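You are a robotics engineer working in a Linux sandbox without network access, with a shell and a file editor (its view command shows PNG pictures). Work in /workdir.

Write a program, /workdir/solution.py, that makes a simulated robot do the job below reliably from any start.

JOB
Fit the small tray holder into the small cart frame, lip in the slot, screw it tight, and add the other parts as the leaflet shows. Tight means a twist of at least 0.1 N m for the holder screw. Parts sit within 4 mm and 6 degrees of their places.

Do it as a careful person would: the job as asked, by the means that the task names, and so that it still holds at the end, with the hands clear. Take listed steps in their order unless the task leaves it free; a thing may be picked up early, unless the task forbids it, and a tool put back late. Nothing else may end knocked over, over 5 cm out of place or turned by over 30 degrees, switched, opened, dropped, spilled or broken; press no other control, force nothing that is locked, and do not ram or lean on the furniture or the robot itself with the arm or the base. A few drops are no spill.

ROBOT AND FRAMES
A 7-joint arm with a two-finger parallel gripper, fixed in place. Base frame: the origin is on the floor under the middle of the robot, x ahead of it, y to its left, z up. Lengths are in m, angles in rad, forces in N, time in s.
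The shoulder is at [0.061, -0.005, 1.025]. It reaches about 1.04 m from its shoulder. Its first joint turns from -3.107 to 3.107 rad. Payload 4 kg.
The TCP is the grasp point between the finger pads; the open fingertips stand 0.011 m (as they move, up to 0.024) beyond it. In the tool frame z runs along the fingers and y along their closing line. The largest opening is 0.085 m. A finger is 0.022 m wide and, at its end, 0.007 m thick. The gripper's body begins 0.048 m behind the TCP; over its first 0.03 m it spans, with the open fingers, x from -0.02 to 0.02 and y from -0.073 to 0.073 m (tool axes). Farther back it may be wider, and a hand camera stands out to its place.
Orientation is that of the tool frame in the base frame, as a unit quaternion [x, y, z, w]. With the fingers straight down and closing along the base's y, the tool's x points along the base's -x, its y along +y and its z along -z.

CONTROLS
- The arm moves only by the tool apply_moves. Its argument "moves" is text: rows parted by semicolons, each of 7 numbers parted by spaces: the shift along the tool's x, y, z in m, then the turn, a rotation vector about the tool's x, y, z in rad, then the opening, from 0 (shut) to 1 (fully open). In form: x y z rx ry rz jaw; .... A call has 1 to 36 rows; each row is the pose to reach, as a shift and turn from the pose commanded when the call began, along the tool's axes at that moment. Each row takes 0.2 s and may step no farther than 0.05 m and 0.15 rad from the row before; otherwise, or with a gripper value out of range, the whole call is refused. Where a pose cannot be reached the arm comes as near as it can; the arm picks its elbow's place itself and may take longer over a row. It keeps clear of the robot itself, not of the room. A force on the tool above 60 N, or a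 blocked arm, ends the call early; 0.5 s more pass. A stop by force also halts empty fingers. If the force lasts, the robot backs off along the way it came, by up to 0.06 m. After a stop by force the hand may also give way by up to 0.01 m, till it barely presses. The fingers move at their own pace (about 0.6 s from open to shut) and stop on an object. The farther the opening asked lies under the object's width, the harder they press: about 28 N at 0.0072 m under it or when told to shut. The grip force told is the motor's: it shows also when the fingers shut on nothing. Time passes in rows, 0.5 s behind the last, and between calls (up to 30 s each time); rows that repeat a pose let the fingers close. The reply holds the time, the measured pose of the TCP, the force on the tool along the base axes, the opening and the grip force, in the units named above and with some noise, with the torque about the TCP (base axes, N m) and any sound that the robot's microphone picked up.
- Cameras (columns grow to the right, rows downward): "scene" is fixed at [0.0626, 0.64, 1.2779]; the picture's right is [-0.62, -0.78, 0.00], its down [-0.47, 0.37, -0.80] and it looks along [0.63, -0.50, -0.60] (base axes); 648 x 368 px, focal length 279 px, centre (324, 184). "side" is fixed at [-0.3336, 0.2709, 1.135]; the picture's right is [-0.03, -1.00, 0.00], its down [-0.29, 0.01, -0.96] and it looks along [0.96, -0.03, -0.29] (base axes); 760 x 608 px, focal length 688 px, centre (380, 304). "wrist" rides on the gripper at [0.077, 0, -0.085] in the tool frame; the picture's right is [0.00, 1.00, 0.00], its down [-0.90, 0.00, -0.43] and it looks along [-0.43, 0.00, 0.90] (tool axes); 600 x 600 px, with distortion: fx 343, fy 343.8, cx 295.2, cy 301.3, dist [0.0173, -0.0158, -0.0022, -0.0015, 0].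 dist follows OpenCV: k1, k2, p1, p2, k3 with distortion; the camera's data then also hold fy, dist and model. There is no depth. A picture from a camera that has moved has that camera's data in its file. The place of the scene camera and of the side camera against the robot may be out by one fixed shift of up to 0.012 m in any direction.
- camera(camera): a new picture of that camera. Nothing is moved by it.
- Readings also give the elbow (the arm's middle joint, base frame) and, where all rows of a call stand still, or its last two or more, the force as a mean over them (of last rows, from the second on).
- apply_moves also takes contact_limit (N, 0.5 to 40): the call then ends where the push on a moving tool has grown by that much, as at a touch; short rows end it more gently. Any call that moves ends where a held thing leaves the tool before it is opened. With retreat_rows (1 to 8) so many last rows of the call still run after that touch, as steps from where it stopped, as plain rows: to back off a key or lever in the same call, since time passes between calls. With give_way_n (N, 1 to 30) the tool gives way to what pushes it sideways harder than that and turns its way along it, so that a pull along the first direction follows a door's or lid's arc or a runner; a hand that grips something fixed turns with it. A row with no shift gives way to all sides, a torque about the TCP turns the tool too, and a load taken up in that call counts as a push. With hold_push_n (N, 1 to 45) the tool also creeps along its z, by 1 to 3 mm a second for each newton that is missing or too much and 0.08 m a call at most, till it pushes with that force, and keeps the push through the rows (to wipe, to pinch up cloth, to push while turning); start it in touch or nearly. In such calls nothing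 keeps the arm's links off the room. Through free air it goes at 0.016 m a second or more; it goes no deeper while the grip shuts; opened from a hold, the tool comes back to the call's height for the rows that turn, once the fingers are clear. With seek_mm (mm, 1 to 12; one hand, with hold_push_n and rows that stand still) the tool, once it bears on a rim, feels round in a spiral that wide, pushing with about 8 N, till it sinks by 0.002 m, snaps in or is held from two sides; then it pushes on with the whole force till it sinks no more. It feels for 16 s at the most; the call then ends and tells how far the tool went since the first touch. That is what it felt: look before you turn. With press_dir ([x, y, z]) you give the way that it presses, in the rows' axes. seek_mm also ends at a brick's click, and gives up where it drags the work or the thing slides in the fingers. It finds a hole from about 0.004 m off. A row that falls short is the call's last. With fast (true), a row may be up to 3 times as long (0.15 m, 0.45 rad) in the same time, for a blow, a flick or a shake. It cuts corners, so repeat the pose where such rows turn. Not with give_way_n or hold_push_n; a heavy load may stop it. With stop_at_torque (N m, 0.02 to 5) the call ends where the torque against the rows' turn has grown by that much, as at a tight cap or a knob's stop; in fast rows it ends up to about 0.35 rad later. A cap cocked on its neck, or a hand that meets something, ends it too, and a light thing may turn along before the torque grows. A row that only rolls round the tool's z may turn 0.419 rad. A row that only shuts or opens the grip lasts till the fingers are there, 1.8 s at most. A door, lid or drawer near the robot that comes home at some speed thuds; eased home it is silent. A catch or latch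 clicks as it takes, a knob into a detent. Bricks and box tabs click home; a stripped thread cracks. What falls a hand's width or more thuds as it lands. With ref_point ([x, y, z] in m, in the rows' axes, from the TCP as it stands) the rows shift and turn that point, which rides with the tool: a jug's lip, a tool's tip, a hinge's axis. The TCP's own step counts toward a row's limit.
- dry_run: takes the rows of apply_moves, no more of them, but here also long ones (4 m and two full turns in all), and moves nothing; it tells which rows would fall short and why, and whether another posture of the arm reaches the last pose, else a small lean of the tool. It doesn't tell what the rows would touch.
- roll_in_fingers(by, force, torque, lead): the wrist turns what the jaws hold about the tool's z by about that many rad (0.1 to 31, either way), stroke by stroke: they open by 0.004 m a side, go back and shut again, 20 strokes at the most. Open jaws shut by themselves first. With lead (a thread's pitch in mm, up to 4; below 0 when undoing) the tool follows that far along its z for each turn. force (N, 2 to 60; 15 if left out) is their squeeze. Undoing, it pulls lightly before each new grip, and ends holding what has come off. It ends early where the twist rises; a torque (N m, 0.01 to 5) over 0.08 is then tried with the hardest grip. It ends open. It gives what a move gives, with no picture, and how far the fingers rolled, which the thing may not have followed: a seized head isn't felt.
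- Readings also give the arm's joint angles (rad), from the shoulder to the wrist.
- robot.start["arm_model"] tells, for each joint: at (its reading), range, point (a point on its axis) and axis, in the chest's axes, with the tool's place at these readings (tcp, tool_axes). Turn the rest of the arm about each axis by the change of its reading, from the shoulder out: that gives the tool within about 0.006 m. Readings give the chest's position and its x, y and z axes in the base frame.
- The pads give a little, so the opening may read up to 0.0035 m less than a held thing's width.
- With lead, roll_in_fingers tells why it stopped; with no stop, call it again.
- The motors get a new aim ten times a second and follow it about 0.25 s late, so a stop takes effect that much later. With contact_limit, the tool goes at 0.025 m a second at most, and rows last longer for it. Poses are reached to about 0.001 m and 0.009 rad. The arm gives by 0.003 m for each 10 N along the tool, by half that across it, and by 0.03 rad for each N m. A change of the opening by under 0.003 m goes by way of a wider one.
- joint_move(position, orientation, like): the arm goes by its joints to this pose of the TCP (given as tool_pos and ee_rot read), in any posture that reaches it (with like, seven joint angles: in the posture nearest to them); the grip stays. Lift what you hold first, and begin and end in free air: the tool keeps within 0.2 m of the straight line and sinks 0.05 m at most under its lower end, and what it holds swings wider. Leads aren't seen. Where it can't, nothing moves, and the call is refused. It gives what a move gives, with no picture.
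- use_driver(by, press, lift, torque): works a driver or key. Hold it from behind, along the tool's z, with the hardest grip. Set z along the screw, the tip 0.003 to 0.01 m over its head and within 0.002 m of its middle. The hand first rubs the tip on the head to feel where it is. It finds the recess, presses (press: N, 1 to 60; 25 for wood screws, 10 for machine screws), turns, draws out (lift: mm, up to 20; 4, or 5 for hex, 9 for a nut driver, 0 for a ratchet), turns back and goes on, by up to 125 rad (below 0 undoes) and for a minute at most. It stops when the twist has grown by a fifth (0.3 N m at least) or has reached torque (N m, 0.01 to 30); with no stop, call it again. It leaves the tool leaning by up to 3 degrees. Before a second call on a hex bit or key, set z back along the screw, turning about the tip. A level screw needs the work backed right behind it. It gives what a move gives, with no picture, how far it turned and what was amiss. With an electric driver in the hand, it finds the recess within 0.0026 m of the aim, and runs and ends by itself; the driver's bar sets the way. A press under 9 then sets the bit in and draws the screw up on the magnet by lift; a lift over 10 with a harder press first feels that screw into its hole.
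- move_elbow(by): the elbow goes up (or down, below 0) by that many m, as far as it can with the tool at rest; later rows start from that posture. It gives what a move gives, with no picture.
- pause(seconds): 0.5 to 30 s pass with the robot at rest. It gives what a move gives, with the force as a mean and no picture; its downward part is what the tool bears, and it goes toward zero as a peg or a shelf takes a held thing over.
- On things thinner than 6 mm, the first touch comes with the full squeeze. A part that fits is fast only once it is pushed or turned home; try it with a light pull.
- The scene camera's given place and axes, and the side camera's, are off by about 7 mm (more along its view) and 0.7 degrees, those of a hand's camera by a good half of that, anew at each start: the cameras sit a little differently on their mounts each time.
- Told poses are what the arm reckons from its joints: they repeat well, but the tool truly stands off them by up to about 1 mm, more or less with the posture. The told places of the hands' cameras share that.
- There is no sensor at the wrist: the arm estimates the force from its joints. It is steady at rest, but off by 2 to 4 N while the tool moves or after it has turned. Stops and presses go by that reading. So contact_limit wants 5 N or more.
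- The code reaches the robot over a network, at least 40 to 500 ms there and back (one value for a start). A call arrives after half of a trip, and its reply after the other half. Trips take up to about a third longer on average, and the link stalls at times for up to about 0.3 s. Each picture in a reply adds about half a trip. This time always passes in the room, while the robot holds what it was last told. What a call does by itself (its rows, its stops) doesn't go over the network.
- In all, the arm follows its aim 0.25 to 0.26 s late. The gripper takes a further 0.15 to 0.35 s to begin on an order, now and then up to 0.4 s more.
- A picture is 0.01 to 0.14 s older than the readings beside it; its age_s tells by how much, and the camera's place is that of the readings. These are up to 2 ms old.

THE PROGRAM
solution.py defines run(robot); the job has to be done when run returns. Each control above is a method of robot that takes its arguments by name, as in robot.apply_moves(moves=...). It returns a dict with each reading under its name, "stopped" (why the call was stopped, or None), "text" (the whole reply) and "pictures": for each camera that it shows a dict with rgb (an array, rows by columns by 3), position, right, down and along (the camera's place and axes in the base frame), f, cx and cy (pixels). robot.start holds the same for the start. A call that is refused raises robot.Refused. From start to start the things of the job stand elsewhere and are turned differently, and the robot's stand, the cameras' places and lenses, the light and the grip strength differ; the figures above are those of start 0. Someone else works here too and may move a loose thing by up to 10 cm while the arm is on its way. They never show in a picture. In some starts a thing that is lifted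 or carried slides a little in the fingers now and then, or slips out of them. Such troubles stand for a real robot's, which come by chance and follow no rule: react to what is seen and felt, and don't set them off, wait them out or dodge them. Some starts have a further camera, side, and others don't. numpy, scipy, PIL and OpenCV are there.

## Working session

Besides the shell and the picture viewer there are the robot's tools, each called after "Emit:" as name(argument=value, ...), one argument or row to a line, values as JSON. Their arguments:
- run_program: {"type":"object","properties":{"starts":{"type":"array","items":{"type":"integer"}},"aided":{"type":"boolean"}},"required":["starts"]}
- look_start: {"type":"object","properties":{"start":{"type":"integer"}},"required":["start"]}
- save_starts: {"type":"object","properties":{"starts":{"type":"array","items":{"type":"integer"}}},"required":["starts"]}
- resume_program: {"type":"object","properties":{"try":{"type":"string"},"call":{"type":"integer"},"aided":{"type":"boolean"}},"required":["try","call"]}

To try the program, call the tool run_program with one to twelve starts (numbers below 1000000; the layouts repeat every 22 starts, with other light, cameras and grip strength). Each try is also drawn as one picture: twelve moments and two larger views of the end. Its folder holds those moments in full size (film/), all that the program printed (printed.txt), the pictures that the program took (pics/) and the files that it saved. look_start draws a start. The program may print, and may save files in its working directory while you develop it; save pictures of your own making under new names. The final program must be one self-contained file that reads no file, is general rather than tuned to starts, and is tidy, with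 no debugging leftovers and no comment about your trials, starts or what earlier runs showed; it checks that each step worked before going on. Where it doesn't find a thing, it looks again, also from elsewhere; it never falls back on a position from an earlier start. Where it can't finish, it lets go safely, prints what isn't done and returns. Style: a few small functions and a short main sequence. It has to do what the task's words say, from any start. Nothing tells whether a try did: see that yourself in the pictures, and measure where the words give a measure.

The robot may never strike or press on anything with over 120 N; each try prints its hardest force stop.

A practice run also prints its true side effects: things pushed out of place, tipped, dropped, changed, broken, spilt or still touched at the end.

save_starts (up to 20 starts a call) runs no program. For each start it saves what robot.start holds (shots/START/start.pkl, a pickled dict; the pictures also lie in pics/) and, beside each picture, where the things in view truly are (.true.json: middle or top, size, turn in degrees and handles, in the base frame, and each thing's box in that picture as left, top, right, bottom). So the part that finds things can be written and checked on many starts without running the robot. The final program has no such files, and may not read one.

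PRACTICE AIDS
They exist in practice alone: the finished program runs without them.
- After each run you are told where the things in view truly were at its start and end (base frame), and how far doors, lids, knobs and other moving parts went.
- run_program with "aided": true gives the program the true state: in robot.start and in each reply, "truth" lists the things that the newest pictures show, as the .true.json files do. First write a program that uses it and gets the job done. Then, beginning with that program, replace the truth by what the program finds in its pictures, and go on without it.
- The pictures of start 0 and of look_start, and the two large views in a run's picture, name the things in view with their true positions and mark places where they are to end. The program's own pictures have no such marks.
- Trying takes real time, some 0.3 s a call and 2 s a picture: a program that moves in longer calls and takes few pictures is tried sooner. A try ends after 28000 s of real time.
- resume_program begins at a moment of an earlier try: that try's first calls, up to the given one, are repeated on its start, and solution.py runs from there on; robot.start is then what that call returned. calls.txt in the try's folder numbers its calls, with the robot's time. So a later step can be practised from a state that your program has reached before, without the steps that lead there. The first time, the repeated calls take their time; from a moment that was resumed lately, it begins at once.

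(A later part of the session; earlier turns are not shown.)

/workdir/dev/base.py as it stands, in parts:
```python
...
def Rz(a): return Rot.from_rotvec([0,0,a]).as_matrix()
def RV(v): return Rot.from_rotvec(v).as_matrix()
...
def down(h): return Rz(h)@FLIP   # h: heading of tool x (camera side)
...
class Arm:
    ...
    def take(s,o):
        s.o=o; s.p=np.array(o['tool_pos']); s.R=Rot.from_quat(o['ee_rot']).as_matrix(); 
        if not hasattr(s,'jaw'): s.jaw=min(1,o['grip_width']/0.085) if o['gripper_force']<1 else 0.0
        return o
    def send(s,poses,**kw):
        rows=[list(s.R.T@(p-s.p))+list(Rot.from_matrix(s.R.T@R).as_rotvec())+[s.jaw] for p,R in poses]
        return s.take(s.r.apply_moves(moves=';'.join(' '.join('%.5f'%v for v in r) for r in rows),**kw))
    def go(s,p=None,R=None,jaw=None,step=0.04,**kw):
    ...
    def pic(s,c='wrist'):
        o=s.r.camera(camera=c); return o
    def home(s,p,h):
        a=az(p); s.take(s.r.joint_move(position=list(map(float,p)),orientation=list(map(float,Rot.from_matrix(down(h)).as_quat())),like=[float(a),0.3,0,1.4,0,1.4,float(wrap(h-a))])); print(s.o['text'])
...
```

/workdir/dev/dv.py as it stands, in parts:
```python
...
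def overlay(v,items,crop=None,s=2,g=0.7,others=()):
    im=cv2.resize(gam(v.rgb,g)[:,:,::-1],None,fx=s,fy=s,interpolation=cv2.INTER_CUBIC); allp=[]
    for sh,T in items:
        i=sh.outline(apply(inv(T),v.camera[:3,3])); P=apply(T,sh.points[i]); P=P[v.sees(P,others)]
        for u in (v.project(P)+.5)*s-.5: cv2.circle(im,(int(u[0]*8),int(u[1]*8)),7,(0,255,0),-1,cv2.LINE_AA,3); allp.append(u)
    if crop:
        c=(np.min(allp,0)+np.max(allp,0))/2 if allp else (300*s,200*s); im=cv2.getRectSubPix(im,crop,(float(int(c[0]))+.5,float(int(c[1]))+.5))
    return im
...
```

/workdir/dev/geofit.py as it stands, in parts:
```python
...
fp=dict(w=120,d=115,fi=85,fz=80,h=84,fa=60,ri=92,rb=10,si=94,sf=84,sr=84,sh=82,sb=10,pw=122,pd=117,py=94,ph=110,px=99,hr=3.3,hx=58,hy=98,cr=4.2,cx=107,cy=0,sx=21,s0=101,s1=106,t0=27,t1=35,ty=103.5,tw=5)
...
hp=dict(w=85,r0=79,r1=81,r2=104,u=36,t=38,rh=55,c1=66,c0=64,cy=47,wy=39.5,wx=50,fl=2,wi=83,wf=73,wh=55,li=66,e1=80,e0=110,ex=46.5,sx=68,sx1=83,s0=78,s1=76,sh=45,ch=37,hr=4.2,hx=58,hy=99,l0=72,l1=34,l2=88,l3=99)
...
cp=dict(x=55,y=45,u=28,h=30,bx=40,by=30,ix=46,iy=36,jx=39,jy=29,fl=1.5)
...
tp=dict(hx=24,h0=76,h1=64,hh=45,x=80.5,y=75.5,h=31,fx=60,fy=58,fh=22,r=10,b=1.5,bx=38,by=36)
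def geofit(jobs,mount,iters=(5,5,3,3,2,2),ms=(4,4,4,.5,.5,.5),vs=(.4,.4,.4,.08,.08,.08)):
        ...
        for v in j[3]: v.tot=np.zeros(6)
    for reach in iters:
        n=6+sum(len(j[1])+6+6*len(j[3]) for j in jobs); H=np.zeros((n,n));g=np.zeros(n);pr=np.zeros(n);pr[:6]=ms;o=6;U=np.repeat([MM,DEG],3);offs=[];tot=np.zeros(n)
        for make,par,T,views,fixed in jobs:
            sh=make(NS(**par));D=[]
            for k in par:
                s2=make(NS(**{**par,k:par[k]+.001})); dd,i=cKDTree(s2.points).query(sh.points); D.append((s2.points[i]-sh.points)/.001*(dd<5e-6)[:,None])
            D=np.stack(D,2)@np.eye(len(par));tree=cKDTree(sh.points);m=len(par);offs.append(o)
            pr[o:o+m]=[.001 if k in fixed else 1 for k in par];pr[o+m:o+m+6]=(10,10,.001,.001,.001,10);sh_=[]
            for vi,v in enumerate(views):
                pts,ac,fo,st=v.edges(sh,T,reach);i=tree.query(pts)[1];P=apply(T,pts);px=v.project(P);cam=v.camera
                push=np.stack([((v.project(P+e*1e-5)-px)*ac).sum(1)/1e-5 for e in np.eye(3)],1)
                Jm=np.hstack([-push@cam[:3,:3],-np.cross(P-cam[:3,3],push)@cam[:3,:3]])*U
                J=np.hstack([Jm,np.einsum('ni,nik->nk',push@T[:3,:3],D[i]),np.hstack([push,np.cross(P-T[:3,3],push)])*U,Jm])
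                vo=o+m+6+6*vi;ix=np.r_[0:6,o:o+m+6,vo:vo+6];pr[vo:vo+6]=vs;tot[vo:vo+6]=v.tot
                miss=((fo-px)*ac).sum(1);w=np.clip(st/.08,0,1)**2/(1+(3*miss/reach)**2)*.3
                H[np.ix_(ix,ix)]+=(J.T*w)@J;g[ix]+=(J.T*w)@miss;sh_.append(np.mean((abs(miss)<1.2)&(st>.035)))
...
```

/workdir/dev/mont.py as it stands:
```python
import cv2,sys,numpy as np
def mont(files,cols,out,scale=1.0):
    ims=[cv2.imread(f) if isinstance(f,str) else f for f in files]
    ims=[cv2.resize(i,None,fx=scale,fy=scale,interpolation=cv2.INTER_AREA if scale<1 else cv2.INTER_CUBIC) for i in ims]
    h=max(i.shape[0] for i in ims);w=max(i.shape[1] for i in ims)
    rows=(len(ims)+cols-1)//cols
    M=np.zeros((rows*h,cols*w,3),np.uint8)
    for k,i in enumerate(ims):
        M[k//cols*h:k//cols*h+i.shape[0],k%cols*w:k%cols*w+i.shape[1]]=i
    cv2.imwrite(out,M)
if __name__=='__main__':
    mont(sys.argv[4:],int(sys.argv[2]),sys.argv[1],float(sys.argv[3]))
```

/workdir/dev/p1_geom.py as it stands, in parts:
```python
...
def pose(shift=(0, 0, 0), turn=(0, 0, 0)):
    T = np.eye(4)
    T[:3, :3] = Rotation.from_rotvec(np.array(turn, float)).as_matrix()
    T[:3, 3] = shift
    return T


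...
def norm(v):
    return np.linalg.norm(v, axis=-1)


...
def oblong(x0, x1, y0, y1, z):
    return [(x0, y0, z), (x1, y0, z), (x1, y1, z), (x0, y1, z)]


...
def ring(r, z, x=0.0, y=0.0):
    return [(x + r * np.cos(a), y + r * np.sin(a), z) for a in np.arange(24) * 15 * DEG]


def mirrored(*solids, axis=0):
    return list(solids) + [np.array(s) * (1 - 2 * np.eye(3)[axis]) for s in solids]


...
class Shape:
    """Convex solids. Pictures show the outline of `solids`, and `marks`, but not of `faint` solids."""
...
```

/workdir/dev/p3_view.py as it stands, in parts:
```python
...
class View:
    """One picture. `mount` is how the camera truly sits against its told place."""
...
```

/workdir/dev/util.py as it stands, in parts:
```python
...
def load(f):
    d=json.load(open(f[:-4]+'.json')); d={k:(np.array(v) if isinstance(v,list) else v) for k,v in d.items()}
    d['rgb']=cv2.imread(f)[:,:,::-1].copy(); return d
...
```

View /tmp/m.png

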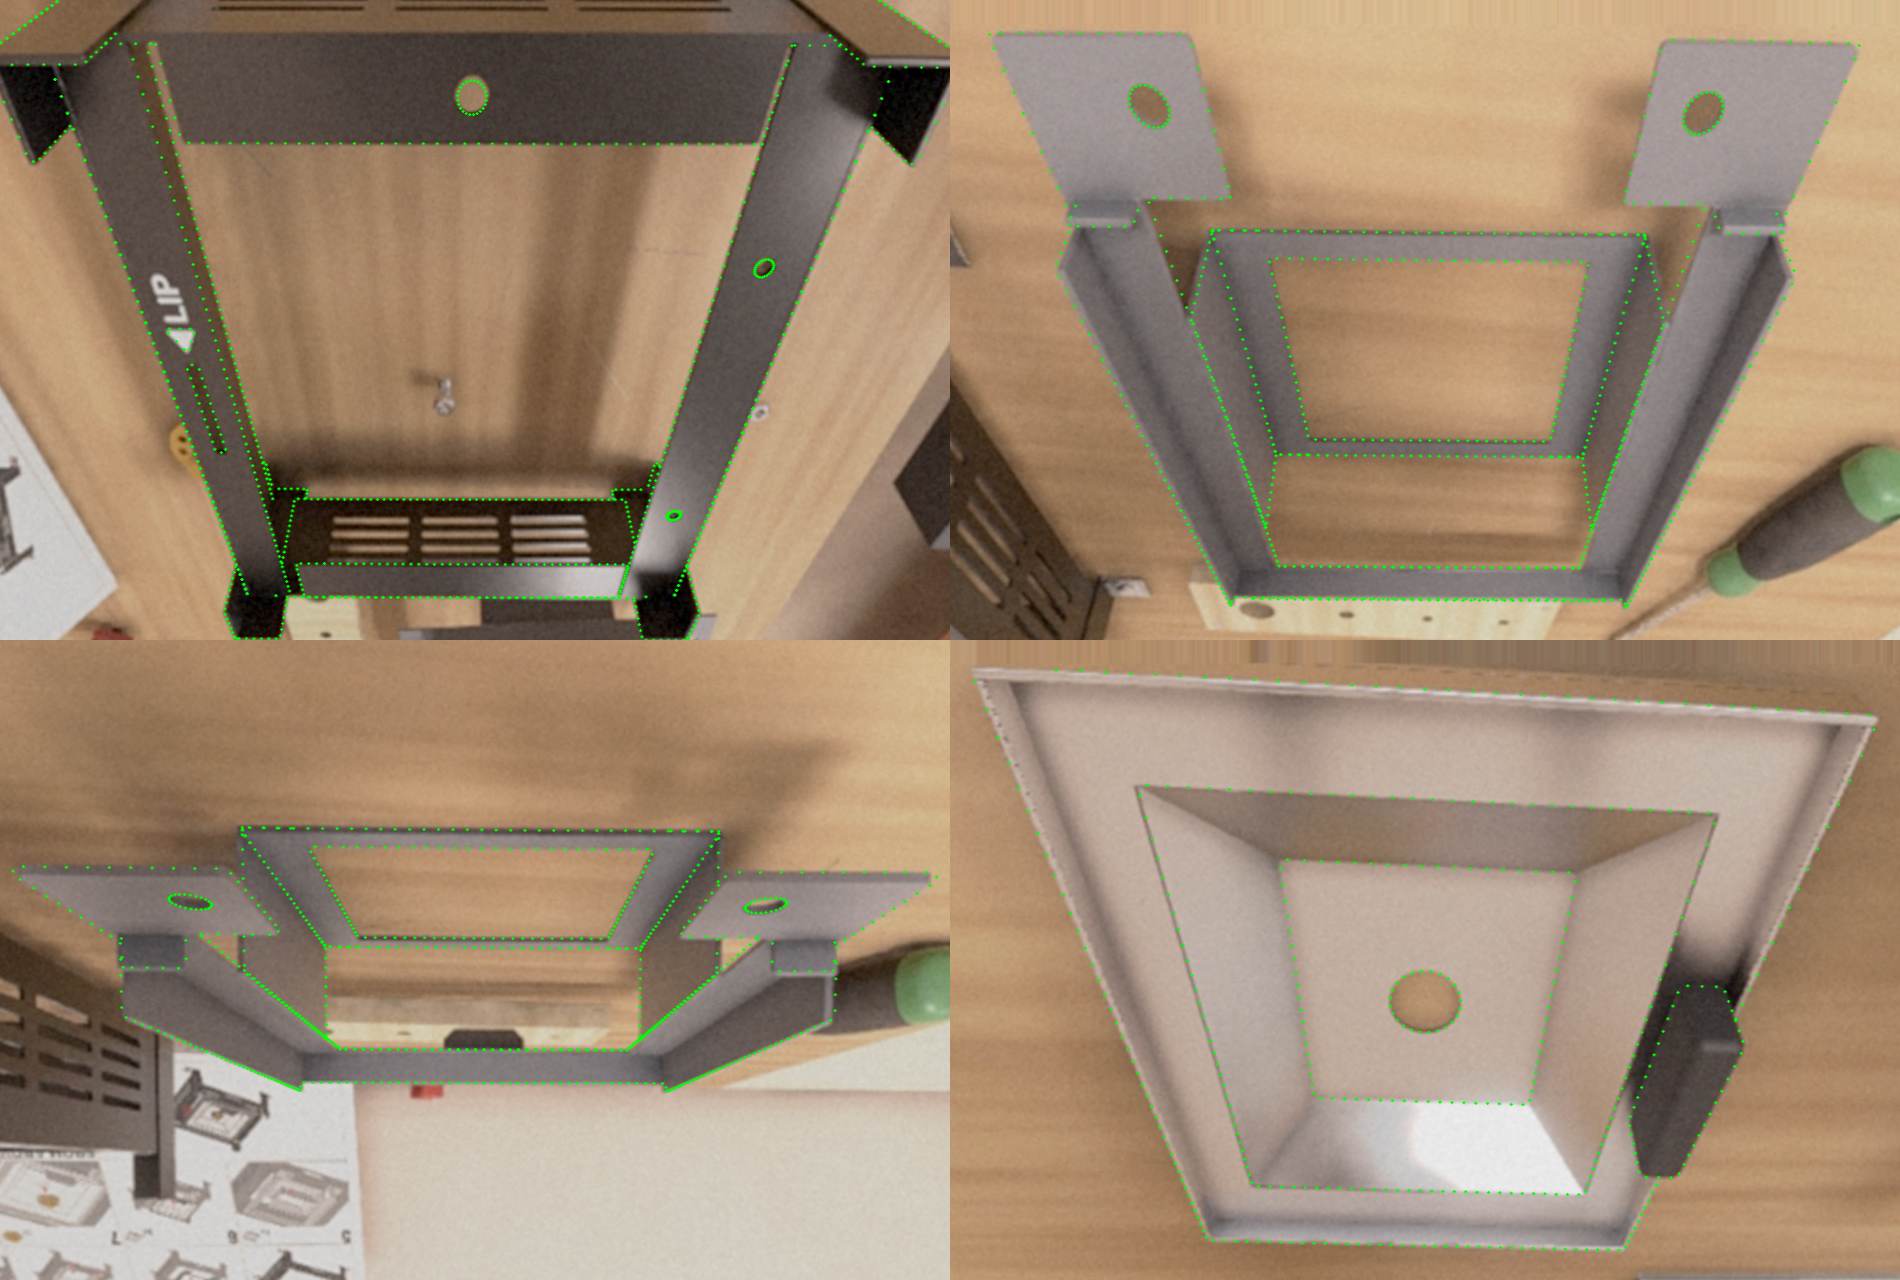

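```bash
cd /workdir; sed -i 's/(10,10,.001,.001,.001,10)/(10,10,1,.001,.001,10)/' dev/geofit.py; cat > /tmp/b.py <<'E'
__name__='x'
exec(open('/workdir/dev/geofit.py').read())
mount=pose(np.array([3.6,0.4,4.3])*MM,np.array([.46,.1,-.19])*DEG)
V=[View(load(f),mount) for f in sorted(glob.glob('runs/005_start10/pics/*wrist.png'))[1:]]
W=[View(load(f),mount) for f in sorted(glob.glob('runs/006_start10/pics/*wrist.png'))[1:]]
for v in V+W: v.rgb=v.rgb[:365]
fp.update(fi=86,fz=83,h=85,sh=85,fa=58,ri=92.5,rb=12,sb=12,si=95,hy=99,cx=106,t0=26,t1=36,ph=111)
hp.update(u=38.5,t=40,rh=54,wh=58,r0=78,r1=79.5,c1=65.5,cy=48,wy=40,wi=83.5,e0=111,e1=80.5,sh=47,ch=39,s0=79.5,s1=78,l0=72.5,l1=32,l2=86.5,l3=98.5)
tp.update(x=81,y=76,h0=73.5,h1=62.5,hh=46,hx=23,fx=61,fy=57.5);cp.update(u=28.8,ix=47,iy=37,bx=41,by=32)
def clip(p): return Shape([box(-p.x, p.x, -p.y, p.y, p.z0, p.z1)] + mirrored(box(-p.x, p.x, p.y1, p.y, p.z1, p.h), box(-p.x, p.x, p.y2, p.y, p.z2, p.h), axis=1)+ [ring(p.r, 0) + ring(p.r, p.z0)], step=1)
kp=dict(x=9,y=14,z0=9,z1=17,y1=9,y2=5.5,z2=30,h=35,r=3.7)
def screw(p): return Shape([ring(p.r, p.z0) + ring(p.r, p.z1) + ring(p.r2, 22), ring(p.s, 0) + ring(p.s, p.z0)], step=1)
sp=dict(r=5.5,z0=17.5,z1=20.5,r2=4.2,s=3)
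def strainer(p): return Shape([ring(p.R, p.z0) + ring(p.R, p.z1), ring(p.r, p.z1) + ring(p.r, 27) + ring(p.r2, 28)],step=1)
rp=dict(R=20,z0=6,z1=8,r=6,r2=5)
jobs=[[frame,fp,mm(479.8,44.25,739)@deg(z=-90.07),V[:9],('w','d')],[holder,hp,mm(410.3,335,739)@deg(z=-85.4),V[9:19],('w','wh','wi','c0')],
  [tray,tp,mm(575.8,-263.7,739)@deg(z=177.4),V[19:24],('x','y','hh')],[cup,cp,mm(370,-215,739)@deg(z=115),V[24:29],('h','x','y')],[foil,lp,mm(320.7,-361.6,739)@deg(z=-64.6),V[29:],('h','x','y')],
  [clip,kp,mm(745,313,739)@deg(z=63),W[1:4],('h',)],[screw,sp,mm(327,92,739),W[8:10],()],[strainer,rp,mm(622,126,739),W[4:6],()]]
geofit(jobs,mount,(6,5,4,3,3,2,2,2))
S=[(j[0](NS(**j[1])),j[2]) for j in jobs]
mont([overlay(W[i],[S[k]],(450,500),3) for k,i in ((5,3),(6,8),(6,9),(7,4))],4,'/tmp/m.png')
for v,uv in ((V[15],(297*1.0,229.5)),):
    pass
E
python3 /tmp/b.py
```

```text
mount [ 3.56 -0.22  4.38  0.46  0.12 -0.21]
frame [479.9   44.24 741.3    0.     0.   -90.03] [0.95 0.93 0.95 0.91 0.92 0.9  0.96 0.95 0.9 ] 
    w=120.0 d=115.0 fi=86.1 fz=80.3 h=82.0 fa=55.5 ri=92.6 rb=9.2 si=94.8 sf=84.1 sr=84.4 sh=82.7 sb=9.4 pw=122.2 pd=117.1 py=94.1 ph=108.6 px=99.1 hr=3.0 hx=58.1 hy=99.1 cr=4.1 cx=106.0 cy=-0.1 sx=21.1 s0=101.2 s1=105.7 t0=25.8 t1=35.7 ty=103.5 tw=5.6 
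    view rms [0.08 0.21 0.31 0.06 0.03 0.02]
holder [410.36 335.08 738.99   0.     0.   -85.35] [0.91 0.82 0.85 0.94 0.93 0.81 0.81 0.84 0.91 0.88] 
    w=85.0 r0=78.1 r1=80.2 r2=104.2 u=38.4 t=40.1 rh=53.3 c1=65.6 c0=64.0 cy=48.0 wy=40.2 wx=50.5 fl=1.9 wi=83.5 wf=73.9 wh=58.0 li=65.7 e1=80.7 e0=111.4 ex=46.3 sx=68.4 sx1=82.7 s0=78.9 s1=78.0 sh=46.8 ch=38.4 hr=4.0 hx=58.1 hy=99.4 l0=72.5 l1=32.0 l2=86.4 l3=98.5 
    view rms [0.19 0.16 0.33 0.03 0.04 0.04]
tray [ 575.74 -263.75  738.84   -0.      0.    177.46] [0.98 0.96 0.97 0.95 0.95] 
    hx=23.2 h0=73.2 h1=62.8 hh=46.0 x=81.0 y=76.0 h=31.7 fx=60.7 fy=57.6 fh=22.6 r=10.3 b=3.0 bx=37.9 by=35.9 
    view rms [0.15 0.13 0.18 0.03 0.02 0.02]
cup [ 370.26 -214.97  739.99   -0.     -0.    115.09] [0.97 0.97 0.97 0.88 0.99] 
    x=55.0 y=45.0 u=28.1 h=30.0 bx=40.7 by=31.5 ix=46.8 iy=36.8 jx=39.0 jy=29.0 fl=1.5 
    view rms [0.14 0.11 0.12 0.02 0.02 0.  ]
foil [ 320.69 -361.79  739.86    0.     -0.    -64.58] [0.97 0.92 0.9  0.96 0.92] 
    x=48.5 y=38.5 h=33.0 bx=38.4 by=28.0 ix=42.7 iy=32.7 
    view rms [0.24 0.18 0.15 0.02 0.02 0.01]
clip [745.6  313.44 739.03  -0.     0.    62.95] [0.84 0.9  0.77] 
    x=8.6 y=13.6 z0=8.6 z1=17.0 y1=8.0 y2=5.0 z2=29.6 h=35.0 r=2.8 
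    view rms [0.05 0.1  0.3  0.01 0.   0.  ]
screw [327.68  92.04 739.73  -0.    -0.    -1.54] [0.98 0.69] 
    r=4.9 z0=16.2 z1=20.5 r2=0.4 s=3.0 
    view rms [0.   0.09 0.05 0.01 0.   0.  ]
strainer [622.35 127.47 739.5   -0.    -0.    -2.84] [0.84 0.87] 
    R=19.9 z0=7.3 z1=9.3 r=6.6 r2=5.8 
    view rms [0.   0.02 0.11 0.   0.   0.01]
```

View /tmp/m.png

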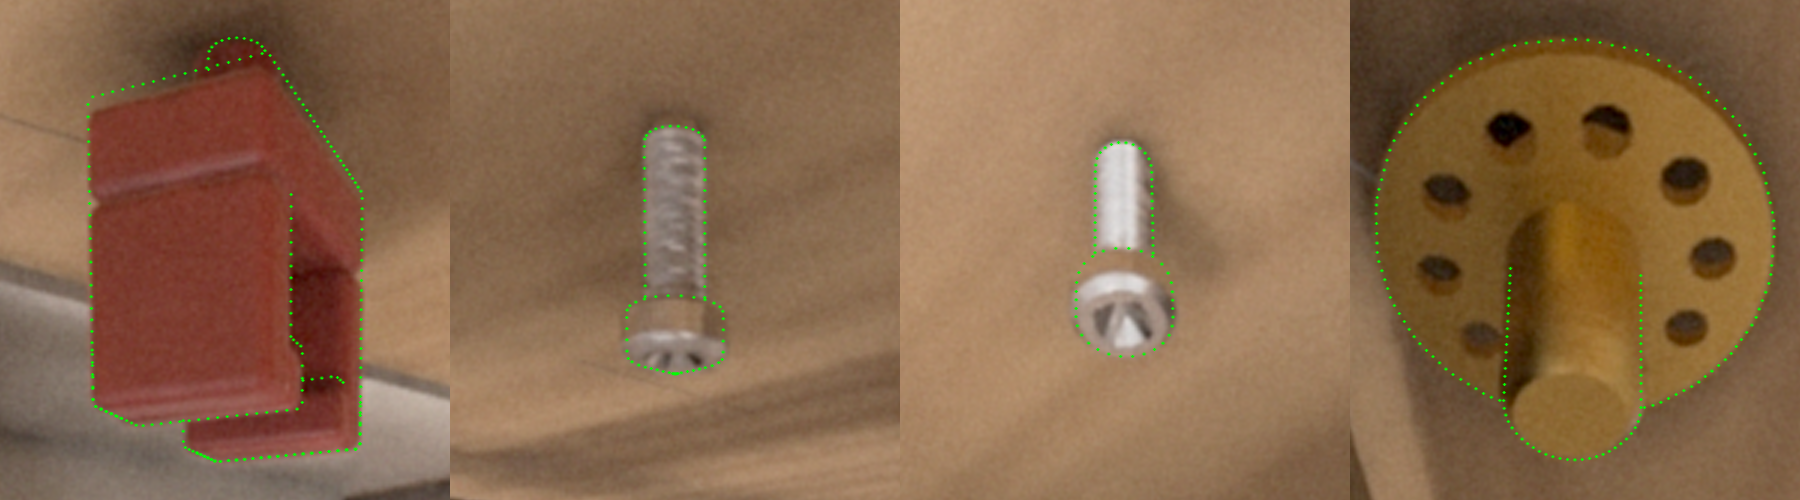

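```bash
cd /workdir; cat > dev/p2_shapes.py <<'E'
FRAME = Shape(
    [box(-120, 120, -115, -86, 81.7, 83.7), box(-120, 120, -115, -113, 57, 83.7),
     box(-120, 120, 92.5, 115, 81.7, 83.7), box(-120, 120, 113, 115, 10.5, 83.7)]
    + mirrored(box(94.8, 120, -84.3, 84.3, 82, 84), box(118, 120, -100, 100, 10.5, 84),
               *mirrored(box(120, 122, 94, 117, 0, 110), box(99, 122, 115, 117, 0, 110), axis=1)),
    marks=[ring(3, 83.4, -58, -99), ring(3, 83.4, 58, -99), ring(4.1, 84, 106, 0), oblong(-21, 21, 101.2, 105.8, 83.4),
           [(26, 103.5, 83.7), (35.7, 109, 83.7), (35.7, 98, 83.7)]],
    faint=mirrored(*mirrored(box(122, 144, 94, 114, 0, 5), axis=1)))
HOLDER = Shape(
    [box(-85, 85, 78.3, 104.2, 37.7, 39.4), box(-85, 85, 78.3, 80, 37.7, 52.6)]
    + mirrored(box(-65.5, 65.5, 40.2, 48, 0, 1.5), axis=1)
    + mirrored(box(83.5, 85, -74, 80, 37.7, 57.3), box(65.5, 85, -80.7, 80, 37.7, 39.4),
               box(46.3, 85, -111.2, -80.7, 37.7, 39.4), box(68.4, 83, -79.5, -78, 37.7, 46),
               box(64, 65.5, -48, 48, 0, 39.4), box(50.5, 65.5, -48, 48, 0, 1.5)),
    marks=[ring(4, 39.2, -58, -99.2), ring(4, 39.2, 58, -99.2), oblong(-72.5, -32, 86.4, 98.5, 39.4)],
    faint=[box(-19, 19, 102.7, 104.2, 26, 38)])
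CUP = Shape([box(-55, 55, -45, 45, 28.3, 30), rim(40.7, 31.5, 0) + rim(48.3, 38.3, 28.3)], marks=[rim(46.8, 36.8, 30)])
FOIL = Shape(marks=[rim(48.5, 38.5, 33), rim(42.7, 32.7, 33)],
             faint=[box(-48.5, 48.5, -38.5, 38.5, 32, 33), rim(38.3, 28.3, 0) + rim(43.5, 33.5, 32)])
TRAY = Shape([box(-23.2, 23.2, -73.2, -62.8, 22, 45.3)],
             marks=[rim(81, 76, 31), rim(60.7, 57.6, 21.9), rim(38, 36, 2.2), ring(10.3, 2.2)],
             faint=[box(-38, 38, -36, 36, 0, 1.5)] + mirrored(box(60.7, 81, -76, 76, 20.5, 21.9), box(80, 81, -76, 76, 21, 31))
             + mirrored(box(-81, 81, 57.6, 76, 20.5, 21.9), box(-81, 81, 75, 76, 21, 31), axis=1))
SCREW = Shape([ring(5.2, 16.2) + ring(5.2, 20.5) + ring(4, 21.8), ring(3, 0) + ring(3, 16.2)], step=1.5)
STRAINER = Shape([ring(20, 7) + ring(20, 9), ring(6.6, 9) + ring(6.6, 27) + ring(5.8, 28)],
                 faint=[ring(8, 0) + ring(8, 7)], step=2)
CLIP = Shape([box(-8.7, 8.7, -13.7, 13.7, 8.6, 17), ring(3.3, 0) + ring(3.3, 8.6)]
             + mirrored(box(-8.7, 8.7, 8, 13.7, 17, 34.5), box(-8.7, 8.7, 5, 13.7, 29.3, 34.5), axis=1), step=2)


E
cat >> dev/base.py <<'E'
D=np.radians
def fine(a,p,R=None,n=3,**kw):
    R=a.R.copy() if R is None else R
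    a.go(p,R,**kw)
    for _ in range(n):
        if np.linalg.norm(a.p-p)<0.0003 and Rot.from_matrix(a.R.T@R).magnitude()<0.003: break
        a.go(p,R)
def truth(a,*names):
    o=a.pic()
    for t in o.get('truth',[]):
        if any(n in t['name'] for n in names): print('   T',t['name'],t['centre'],t['yaw'],t['tilt'],t['foot_top_z'])
def extra(o): print('   >>',{k:v for k,v in o.items() if k not in ('text','truth','pictures','elbow','chest axes','chest position','joint angles','ee_rot',"joints allow a turn about the tool's z of")})
def jaw(a,w):
    a.jaw=w/0.085; o=a.send([(a.p,a.R)]); print('jaw',w,o['grip_width'],o['gripper_force'],o['ft_force'],o['clock'])
FY=D(-90.03)
def FP(x,y,z): return np.array([0.4799,0.04424,0.74])+Rz(FY)@np.array([x,y,z])/1000
E
cat dev/base.py > solution.py; cat >> solution.py <<'E'
def run(robot):
    a=Arm(robot)
    a.home([0.45,0.04,1.0],0); jaw(a,0.0)
    fine(a,FP(0,-100,84+24+6),down(0)); extra(robot.pause(seconds=0.5))
    extra(a.go(FP(0,-100,84+24-3),step=0.001,contact_limit=6)); extra(robot.pause(seconds=0.5))
    for k in range(4): a.send([(a.p+[0,0,0.0005],a.R)]*3); extra(a.o)
    a.go(FP(0,-100,170)); jaw(a,0.03)
    a.go([0.488,0.088,0.91],down(0)); fine(a,[0.488,0.088,0.80],down(0)); truth(a,'screw')
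    fine(a,[0.488,0.088,0.74+0.0155+0.0245],down(0)); jaw(a,0.0); truth(a,'screw')
    a.go([0.488,0.088,0.92]); truth(a,'screw'); a.go([0.33,-0.11,0.92]); fine(a,[0.33,-0.11,0.785],down(0))
    extra(a.go([0.33,-0.11,0.777],step=0.001,contact_limit=6)); truth(a,'screw'); a.go(a.p+[0,0,0.001]); jaw(a,0.03); a.go([0.33,-0.11,0.92]); truth(a,'screw')
    hy=D(-85.35); HP=lambda x,y,z: np.array([0.41036,0.33508,0.74])+Rz(hy)@np.array([x,y,z])/1000
    a.go(HP(0,79.2,180),down(hy-D(90)+0.0001)); print(a.o['text'])
    fine(a,HP(0,79.2,41.5+24.4),down(hy-D(90))); jaw(a,0); extra(robot.pause(seconds=0.5)); truth(a,'tray holder')
    a.go(HP(0,79.2,100),step=0.01); extra(robot.pause(seconds=0.5)); truth(a,'tray holder')
    a.go(HP(0,79.2,200),step=0.02); truth(a,'tray holder'); a.pic('side')
    extra(robot.pause(seconds=10)); truth(a,'tray holder')
E
```

```text
(no output)
```

Emit:
run_program(
  starts=[10],
  aided=true,
)

```text
start 10: the program ran to its end; ended at 91 s after 57 calls; force stops 1, the hardest at 60 N; side effects: none; picture: runs/007_start10/film.png
truly, at the start (base frame, m): small tray holder middle [0.406, 0.334, 0.769], turned -85.0 degrees; grease cup middle [0.37, -0.215, 0.755], turned 115.0 degrees; foil insert middle [0.32, -0.361, 0.756], turned -65.0 degrees; small drip tray middle [0.575, -0.264, 0.763], turned 178.0 degrees; drain strainer middle [0.622, 0.126, 0.754], turned 5.0 degrees; holder screw middle [0.327, 0.092, 0.751], turned 14.0 degrees; holder screw middle [0.488, 0.088, 0.751], turned 43.0 degrees; hose clip middle [0.745, 0.313, 0.757], turned 63.0 degrees; grease catcher leaflet middle [0.818, 0.044, 0.873], turned -90.0 degrees
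truly, at the end (base frame, m): small tray holder middle [0.394, 0.334, 0.769], turned -86.0 degrees; grease cup middle [0.37, -0.215, 0.755], turned 115.0 degrees; foil insert middle [0.32, -0.361, 0.756], turned -65.0 degrees; small drip tray middle [0.575, -0.264, 0.763], turned 178.0 degrees; drain strainer middle [0.622, 0.126, 0.754], turned 5.0 degrees; holder screw middle [0.327, 0.092, 0.751], turned 14.0 degrees; hose clip middle [0.745, 0.313, 0.757], turned 63.0 degrees; cross screwdriver middle [0.528, 0.497, 0.755], turned -18.0 degrees
ot: [-0.039, 0.999, -0.003, 0.001]
ft_force: [-1.1, -3.4, -0.3]
wrist_torque: [0.25, 0.31, 0.08]
grip_width: 0.03
gripper_force: 0.0
joint angles: [0.234, 0.846, -0.911, 1.293, 0.665, 1.314, 2.08]
elbow: [0.3649, 0.0649, 1.3071]
joints allow a turn about the tool's z of: [6.283, -1.222]
chest position: [0.0001, -0.0002, 1.0249]
chest axes: [[1.0, 0.0, 0.0], [0.0, 1.0, 0.0], [0.0, 0.0, 1.0]]
stops so far: 1, the hardest at 60 N
go [0.4893 0.3415 0.8059] err [1.8 0.3 2.7] 0.008 None [-1.2, -3.3, 5.6] [0.51, 0.04, 0.24] 0.03 0.2 [ 0.24  0.99 -0.84  1.42  0.79  1.08  1.99]
go [0.4893 0.3415 0.8059] err [ 0.8 -0.7 -0.4] 0.006 None [-1.1, -3.0, 5.2] [0.34, 0.08, 0.11] 0.03 0.2 [ 0.24  0.99 -0.84  1.43  0.79  1.07  1.99]
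go [0.4893 0.3415 0.8059] err [-0.1  0.1 -0.6] 0.004 None [-0.1, -4.9, 4.3] [0.44, 0.1, 0.14] 0.03 0.0 [ 0.24  0.99 -0.84  1.42  0.78  1.08  1.99]
go [0.4893 0.3415 0.8059] err [-0.7 -0.1  0.1] 0.004 None [-1.1, -4.4, 3.9] [0.57, 0.02, 0.08] 0.03 0.1 [ 0.24  0.99 -0.84  1.42  0.78  1.08  1.99]
jaw 0 0.0 15.0 [-2.7, -3.9, 2.3] 72.7
   >> {'stopped': None, 'clock': 73.9, 'tool_pos': [0.4873, 0.3427, 0.8048], 'ft_force': [-2.7, -3.9, 2.5], 'mean force': [-2.75, -3.98, 2.45], 'wrist_torque': [0.6, 0.04, 0.07], 'grip_width': 0.0, 'gripper_force': 15.1, 'stops so far': '1, the hardest at 60 N'}
   T small tray holder [0.407, 0.335, 0.785] -86.0 20 [0.721, 0.849]
go [0.4893 0.3415 0.84  ] err [ -1.4  -1.  -14.5] 0.002 stopped in row 4: the held thing left the tool; the commanded pose is now the measured one [-1.4, -3.2, 2.0] [0.31, 0.24, 0.05] 0.0 20.7 [ 0.24  0.96 -0.86  1.4   0.76  1.12  2.01]
   >> {'stopped': None, 'clock': 77.0, 'tool_pos': [0.4876, 0.3405, 0.8247], 'ft_force': [-1.7, -4.0, 1.7], 'mean force': [-1.57, -3.85, 1.66], 'wrist_torque': [0.33, 0.24, 0.07], 'grip_width': 0.0, 'gripper_force': 20.3, 'stops so far': '1, the hardest at 60 N'}
   T small tray holder [0.394, 0.334, 0.769] -86.0 0 [0.74, 0.798]
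go [0.4893 0.3415 0.94  ] err [-0.1 -0.4  0.2] 0.0 None [-1.5, -3.6, 1.2] [0.4, 0.32, -0.03] 0.0 20.4 [ 0.23  0.83 -0.92  1.25  0.65  1.37  2.1 ]
   T small tray holder [0.394, 0.334, 0.769] -86.0 0 [0.74, 0.798]
   >> {'stopped': None, 'clock': 90.9, 'tool_pos': [0.4892, 0.341, 0.9398], 'ft_force': [-3.3, -3.6, 1.5], 'mean force': [-2.35, -3.83, 1.53], 'wrist_torque': [0.35, -0.13, 0.1], 'grip_width': 0.0, 'gripper_force': 20.2, 'stops so far': '1, the hardest at 60 N'}
   T small tray holder [0.394, 0.334, 0.769] -86.0 0 [0.74, 0.798]
```

```bash
cd /workdir; sed -n '13,72p' runs/007_start10/printed.txt | sed -E "s/ \[ ?-?[0-9. -]{38,}\]$//; s/'//g; s/stopped: None, //" | cut -c1-250
```

```text
go [0.3799 0.0443 0.854 ] err [0.1 0.5 0.5] 0.005 None [-0.9, 5.4, 0.9] [-0.67, -0.7, 0.02] 0.0 20.3
go [0.3799 0.0443 0.854 ] err [-0.2  0.6 -0.2] 0.01 None [-1.0, 5.8, 0.7] [-0.75, -0.55, -0.09] 0.0 19.9
go [0.3799 0.0443 0.854 ] err [ 0.5 -0.3 -0.3] 0.006 None [-0.3, 4.3, 0.1] [-0.45, -0.42, -0.1] 0.0 19.9
go [0.3799 0.0443 0.854 ] err [-0.6 -0.1 -0.1] 0.004 None [-1.0, 4.0, 1.0] [-0.42, -0.62, -0.09] 0.0 19.5
   >> {clock: 17.3, tool_pos: [0.3793, 0.0443, 0.8539], ft_force: [-1.0, 4.1, 1.5], mean force: [-0.97, 4.21, 1.37], wrist_torque: [-0.49, -0.6, -0.13], grip_width: 0.0, gripper_force: 20.2}
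go [0.3799 0.0443 0.845 ] err [-0.  -0.5  4.2] 0.002 stopped in row 8: the force on the tool changed by as much as was asked; the commanded pose now lies on the rows line, as far along as the tool got [-0.1, 0.5, 0.6] [-0.13, -0.1, 0.16] 0.0 20.4
   >> {stopped: "stopped in row 8: the force on the tool changed by as much as was asked; the commanded pose now lies on the rows line, as far along as the tool got", clock: 19.6, tool_pos: [0.3799, 0.0438, 0.8492], ft_force: [-0.1, 0.5, 0.6], wrist_
   >> {clock: 20.8, tool_pos: [0.3798, 0.0438, 0.8492], ft_force: [-0.3, 0.5, 0.5], mean force: [-0.25, 0.57, 0.54], wrist_torque: [-0.12, -0.08, 0.13], grip_width: 0.0, gripper_force: 20.5}
   >> {clock: 22.2, tool_pos: [0.3798, 0.0438, 0.8492], ft_force: [-0.3, 0.6, 0.5], mean force: [-0.29, 0.57, 0.54], wrist_torque: [-0.15, -0.09, 0.1], grip_width: 0.0, gripper_force: 21.0}
   >> {clock: 23.5, tool_pos: [0.3798, 0.0438, 0.8501], ft_force: [-0.1, -0.2, 0.3], mean force: [-0.18, -0.01, 0.38], wrist_torque: [0.08, -0.08, 0.11], grip_width: 0.0, gripper_force: 20.4}
   >> {clock: 24.8, tool_pos: [0.3797, 0.0438, 0.8501], ft_force: [-0.1, 0.0, 0.3], mean force: [0.02, -0.01, 0.33], wrist_torque: [0.08, -0.13, 0.11], grip_width: 0.0, gripper_force: 20.5}
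   >> {clock: 26.1, tool_pos: [0.3798, 0.0439, 0.8512], ft_force: [0.4, -0.4, -0.4], mean force: [0.33, -0.45, -0.32], wrist_torque: [0.07, 0.17, 0.02], grip_width: 0.0, gripper_force: 20.1}
go [0.3799 0.0443 0.91  ] err [-0.4 -0.1  0. ] 0.0 None [0.9, -0.5, -2.9] [0.03, 0.14, 0.0] 0.0 19.9
jaw 0.03 0.03 0.1 [1.3, -0.5, -2.5] 28.8
go [0.488 0.088 0.91 ] err [ 0.8 -0.2 -0.5] 0.008 None [1.6, -0.6, -2.6] [0.14, 0.28, 0.0] 0.03 0.1
go [0.488 0.088 0.8  ] err [-0.7  0.6 -0.1] 0.006 None [2.3, 0.8, -1.3] [-0.04, 0.33, 0.06] 0.03 0.1
go [0.488 0.088 0.8  ] err [0.5 0.5 0.5] 0.009 None [1.5, -1.9, -2.2] [0.25, 0.23, 0.05] 0.03 0.0
go [0.488 0.088 0.8  ] err [ 0.2 -0.1  0.1] 0.007 None [0.6, -1.4, -0.9] [0.19, 0.14, 0.02] 0.03 0.1
go [0.488 0.088 0.8  ] err [0.4 0.  0. ] 0.004 None [0.3, -1.4, -1.1] [0.11, -0.06, 0.07] 0.03 0.1
   T holder screw [0.327, 0.092, 0.751] 14.0 0 [0.74, 0.762]
   T holder screw [0.488, 0.088, 0.751] 43.0 0 [0.74, 0.762]
   T cross screwdriver [0.528, 0.497, 0.755] -18.0 0 [0.74, 0.771]
go [0.488 0.088 0.78 ] err [ 0.7 -3.4  3. ] 0.016 None [1.1, -6.4, 4.0] [0.62, 0.14, 0.14] 0.0297 0.0
go [0.488 0.088 0.78 ] err [ 1.  -3.2  2.8] 0.019 None [1.1, -11.8, 10.5] [1.17, 0.19, 0.24] 0.0291 0.0
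go [0.488 0.088 0.78 ] err [ 1.2 -3.3  3.1] 0.015 None [-0.4, -17.3, 17.1] [1.68, 0.16, 0.1] 0.0288 0.0
go [0.488 0.088 0.78 ] err [ 1.4 -3.   3.1] 0.016 None [1.3, -23.0, 22.4] [2.22, 0.18, 0.04] 0.0283 0.1
jaw 0.0 0.0048 0.0 [2.6, -0.6, -1.5] 41.5
   T holder screw [0.327, 0.092, 0.751] 14.0 0 [0.74, 0.762]
   T holder screw [0.489, 0.091, 0.744] 8.0 81 [0.735, 0.753]
   T cross screwdriver [0.528, 0.497, 0.755] -18.0 0 [0.74, 0.771]
go [0.488 0.088 0.92 ] err [0.  1.5 0.5] 0.004 None [1.8, -0.9, -2.0] [0.17, 0.3, 0.02] 0.0 20.3
   T holder screw [0.327, 0.092, 0.751] 14.0 0 [0.74, 0.762]
   T holder screw [0.489, 0.091, 0.744] 8.0 81 [0.735, 0.753]
   T cross screwdriver [0.528, 0.497, 0.755] -18.0 0 [0.74, 0.771]
go [ 0.33 -0.11  0.92] err [-0.1 -0.1  0.6] 0.0 None [0.9, -0.5, -1.9] [0.02, 0.08, -0.08] 0.0 20.3
go [ 0.33  -0.11   0.785] err [-0.5 -0.5  0.6] 0.007 None [2.6, -2.3, -1.1] [0.24, 0.3, 0.07] 0.0 20.4
go [ 0.33  -0.11   0.785] err [0.2 0.2 0.4] 0.005 None [3.2, -0.5, -1.5] [0.07, 0.57, 0.0] 0.0 19.7
go [ 0.33  -0.11   0.785] err [0.7 0.1 0. ] 0.005 None [3.8, -0.7, -2.3] [0.09, 0.52, 0.01] 0.0 20.4
go [ 0.33  -0.11   0.785] err [-0.8 -0.4  0. ] 0.005 None [2.7, 0.2, -2.0] [0.02, 0.36, 0.01] 0.0 19.9
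go [ 0.33  -0.11   0.777] err [ 0.  -0.1 -0.3] 0.0 None [-1.2, 0.3, 1.1] [-0.08, -0.04, 0.12] 0.0 20.5
   >> {clock: 54.0, tool_pos: [0.33, -0.1101, 0.7767], ft_force: [-1.2, 0.3, 1.1], wrist_torque: [-0.08, -0.04, 0.12], grip_width: 0.0, gripper_force: 20.5, stops so far: 1, the hardest at 60 N}
   T holder screw [0.327, 0.092, 0.751] 14.0 0 [0.74, 0.762]
go [ 0.33   -0.1101  0.7777] err [ 0.3 -0.1  0.3] 0.002 None [-0.4, -0.5, 0.2] [0.04, 0.06, -0.01] 0.0 20.1
jaw 0.03 0.03 0.0 [-0.2, -1.1, 0.1] 56.8
go [ 0.33 -0.11  0.92] err [0.3 0.6 0.3] 0.002 None [-2.3, 0.3, -1.1] [-0.05, -0.14, -0.02] 0.03 0.1
   T holder screw [0.327, 0.092, 0.751] 14.0 0 [0.74, 0.762]
go [0.4893 0.3415 0.92  ] err [-0.8 -0.1 -0.1] 0.007 None [-1.1, -3.4, -0.3] [0.25, 0.31, 0.08] 0.03 0.0
clock: 65.7
tool_pos: [0.4885, 0.3414, 0.9199]
ee_rot: [-0.039, 0.999, -0.003, 0.001]
ft_force: [-1.1, -3.4, -0.3]
wrist_torque: [0.25, 0.31, 0.08]
grip_width: 0.03
gripper_force: 0.0
joint angles: [0.234, 0.846, -0.911, 1.293, 0.665, 1.314, 2.08]
elbow: [0.3649, 0.0649, 1.3071]
joints allow a turn about the tools z of: [6.283, -1.222]
chest position: [0.0001, -0.0002, 1.0249]
chest axes: [[1.0, 0.0, 0.0], [0.0, 1.0, 0.0], [0.0, 0.0, 1.0]]
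stops so far: 1, the hardest at 60 N
```

View /workdir/runs/007_start10/film.png

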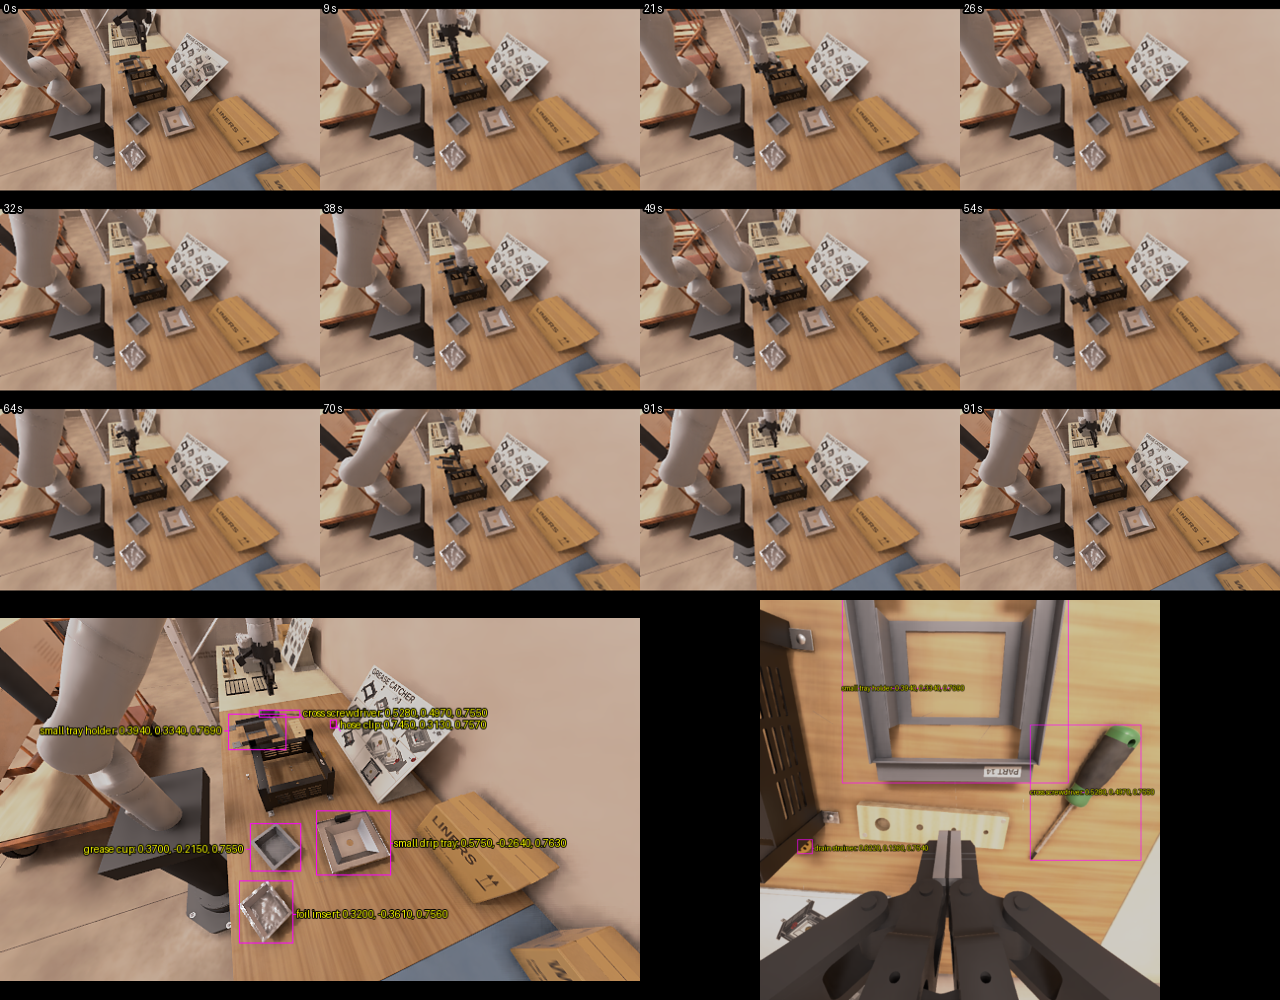

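```bash
cd /workdir
cat dev/base.py > solution.py; cat >> solution.py <<'E'
def run(robot):
    a=Arm(robot)
    a.home([0.45,0.04,0.95],0.5)
    T=np.eye(4); T[:3,:3]=down(0.5); T[:3,3]=[0.45,0.04,0.95]
    def mv(d,r=(0,0,0),n=1,hold=0,**kw):
        nonlocal T
        d=np.array(d)/1000; r=np.array(r,float)
        rows=[list(d*k/n)+list(r*k/n)+[1] for k in list(range(1,n+1))+[n]*hold]
        o=a.take(robot.apply_moves(moves=';'.join(' '.join('%.6f'%v for v in x) for x in rows),**kw))
        M=np.eye(4);M[:3,:3]=RV(r);M[:3,3]=d;T=T@M
        print(d*1000,r,n,hold,kw,'->',np.round((a.p-T[:3,3])*1000,1),np.round(Rot.from_matrix(a.R@T[:3,:3].T).as_rotvec()*1000),o['ft_force'])
    mv([0,0,0])
    for d in ([30,0,0],[-30,0,0],[0,30,0],[0,-30,0],[0,0,30],[0,0,-30]): mv(d,n=3)
    for d in ([30,0,0],[-30,0,0],[0,0,30],[0,0,-30]): mv(d,n=3,hold=3)
    for d in ([0,0,30],[0,0,-30]): mv(d,n=30)
    for k in range(5): mv([0.3,0,0])
    for k in range(5): mv([0,0.3,0],hold=1)
    for k in range(5): mv([0,0,0.3])
    for k in range(4): mv([0.3,0,3])
    for k in range(3): mv([0,0,0],[0.004,0,0])
    mv([0,0,0],[0,0,1],n=8); mv([0,0,10]);mv([0,0,10]); mv([0,0,0],[0,0,-1],n=8); mv([0,0,10]); mv([0,0,10])
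    mv([0,0,10],n=5,contact_limit=8)
    mv([0,150,-50],n=5); mv([0,0,30],n=3); mv([0,-150,-30],n=5); mv([0,0,30],n=3)
E
```

```text
(no output)
```

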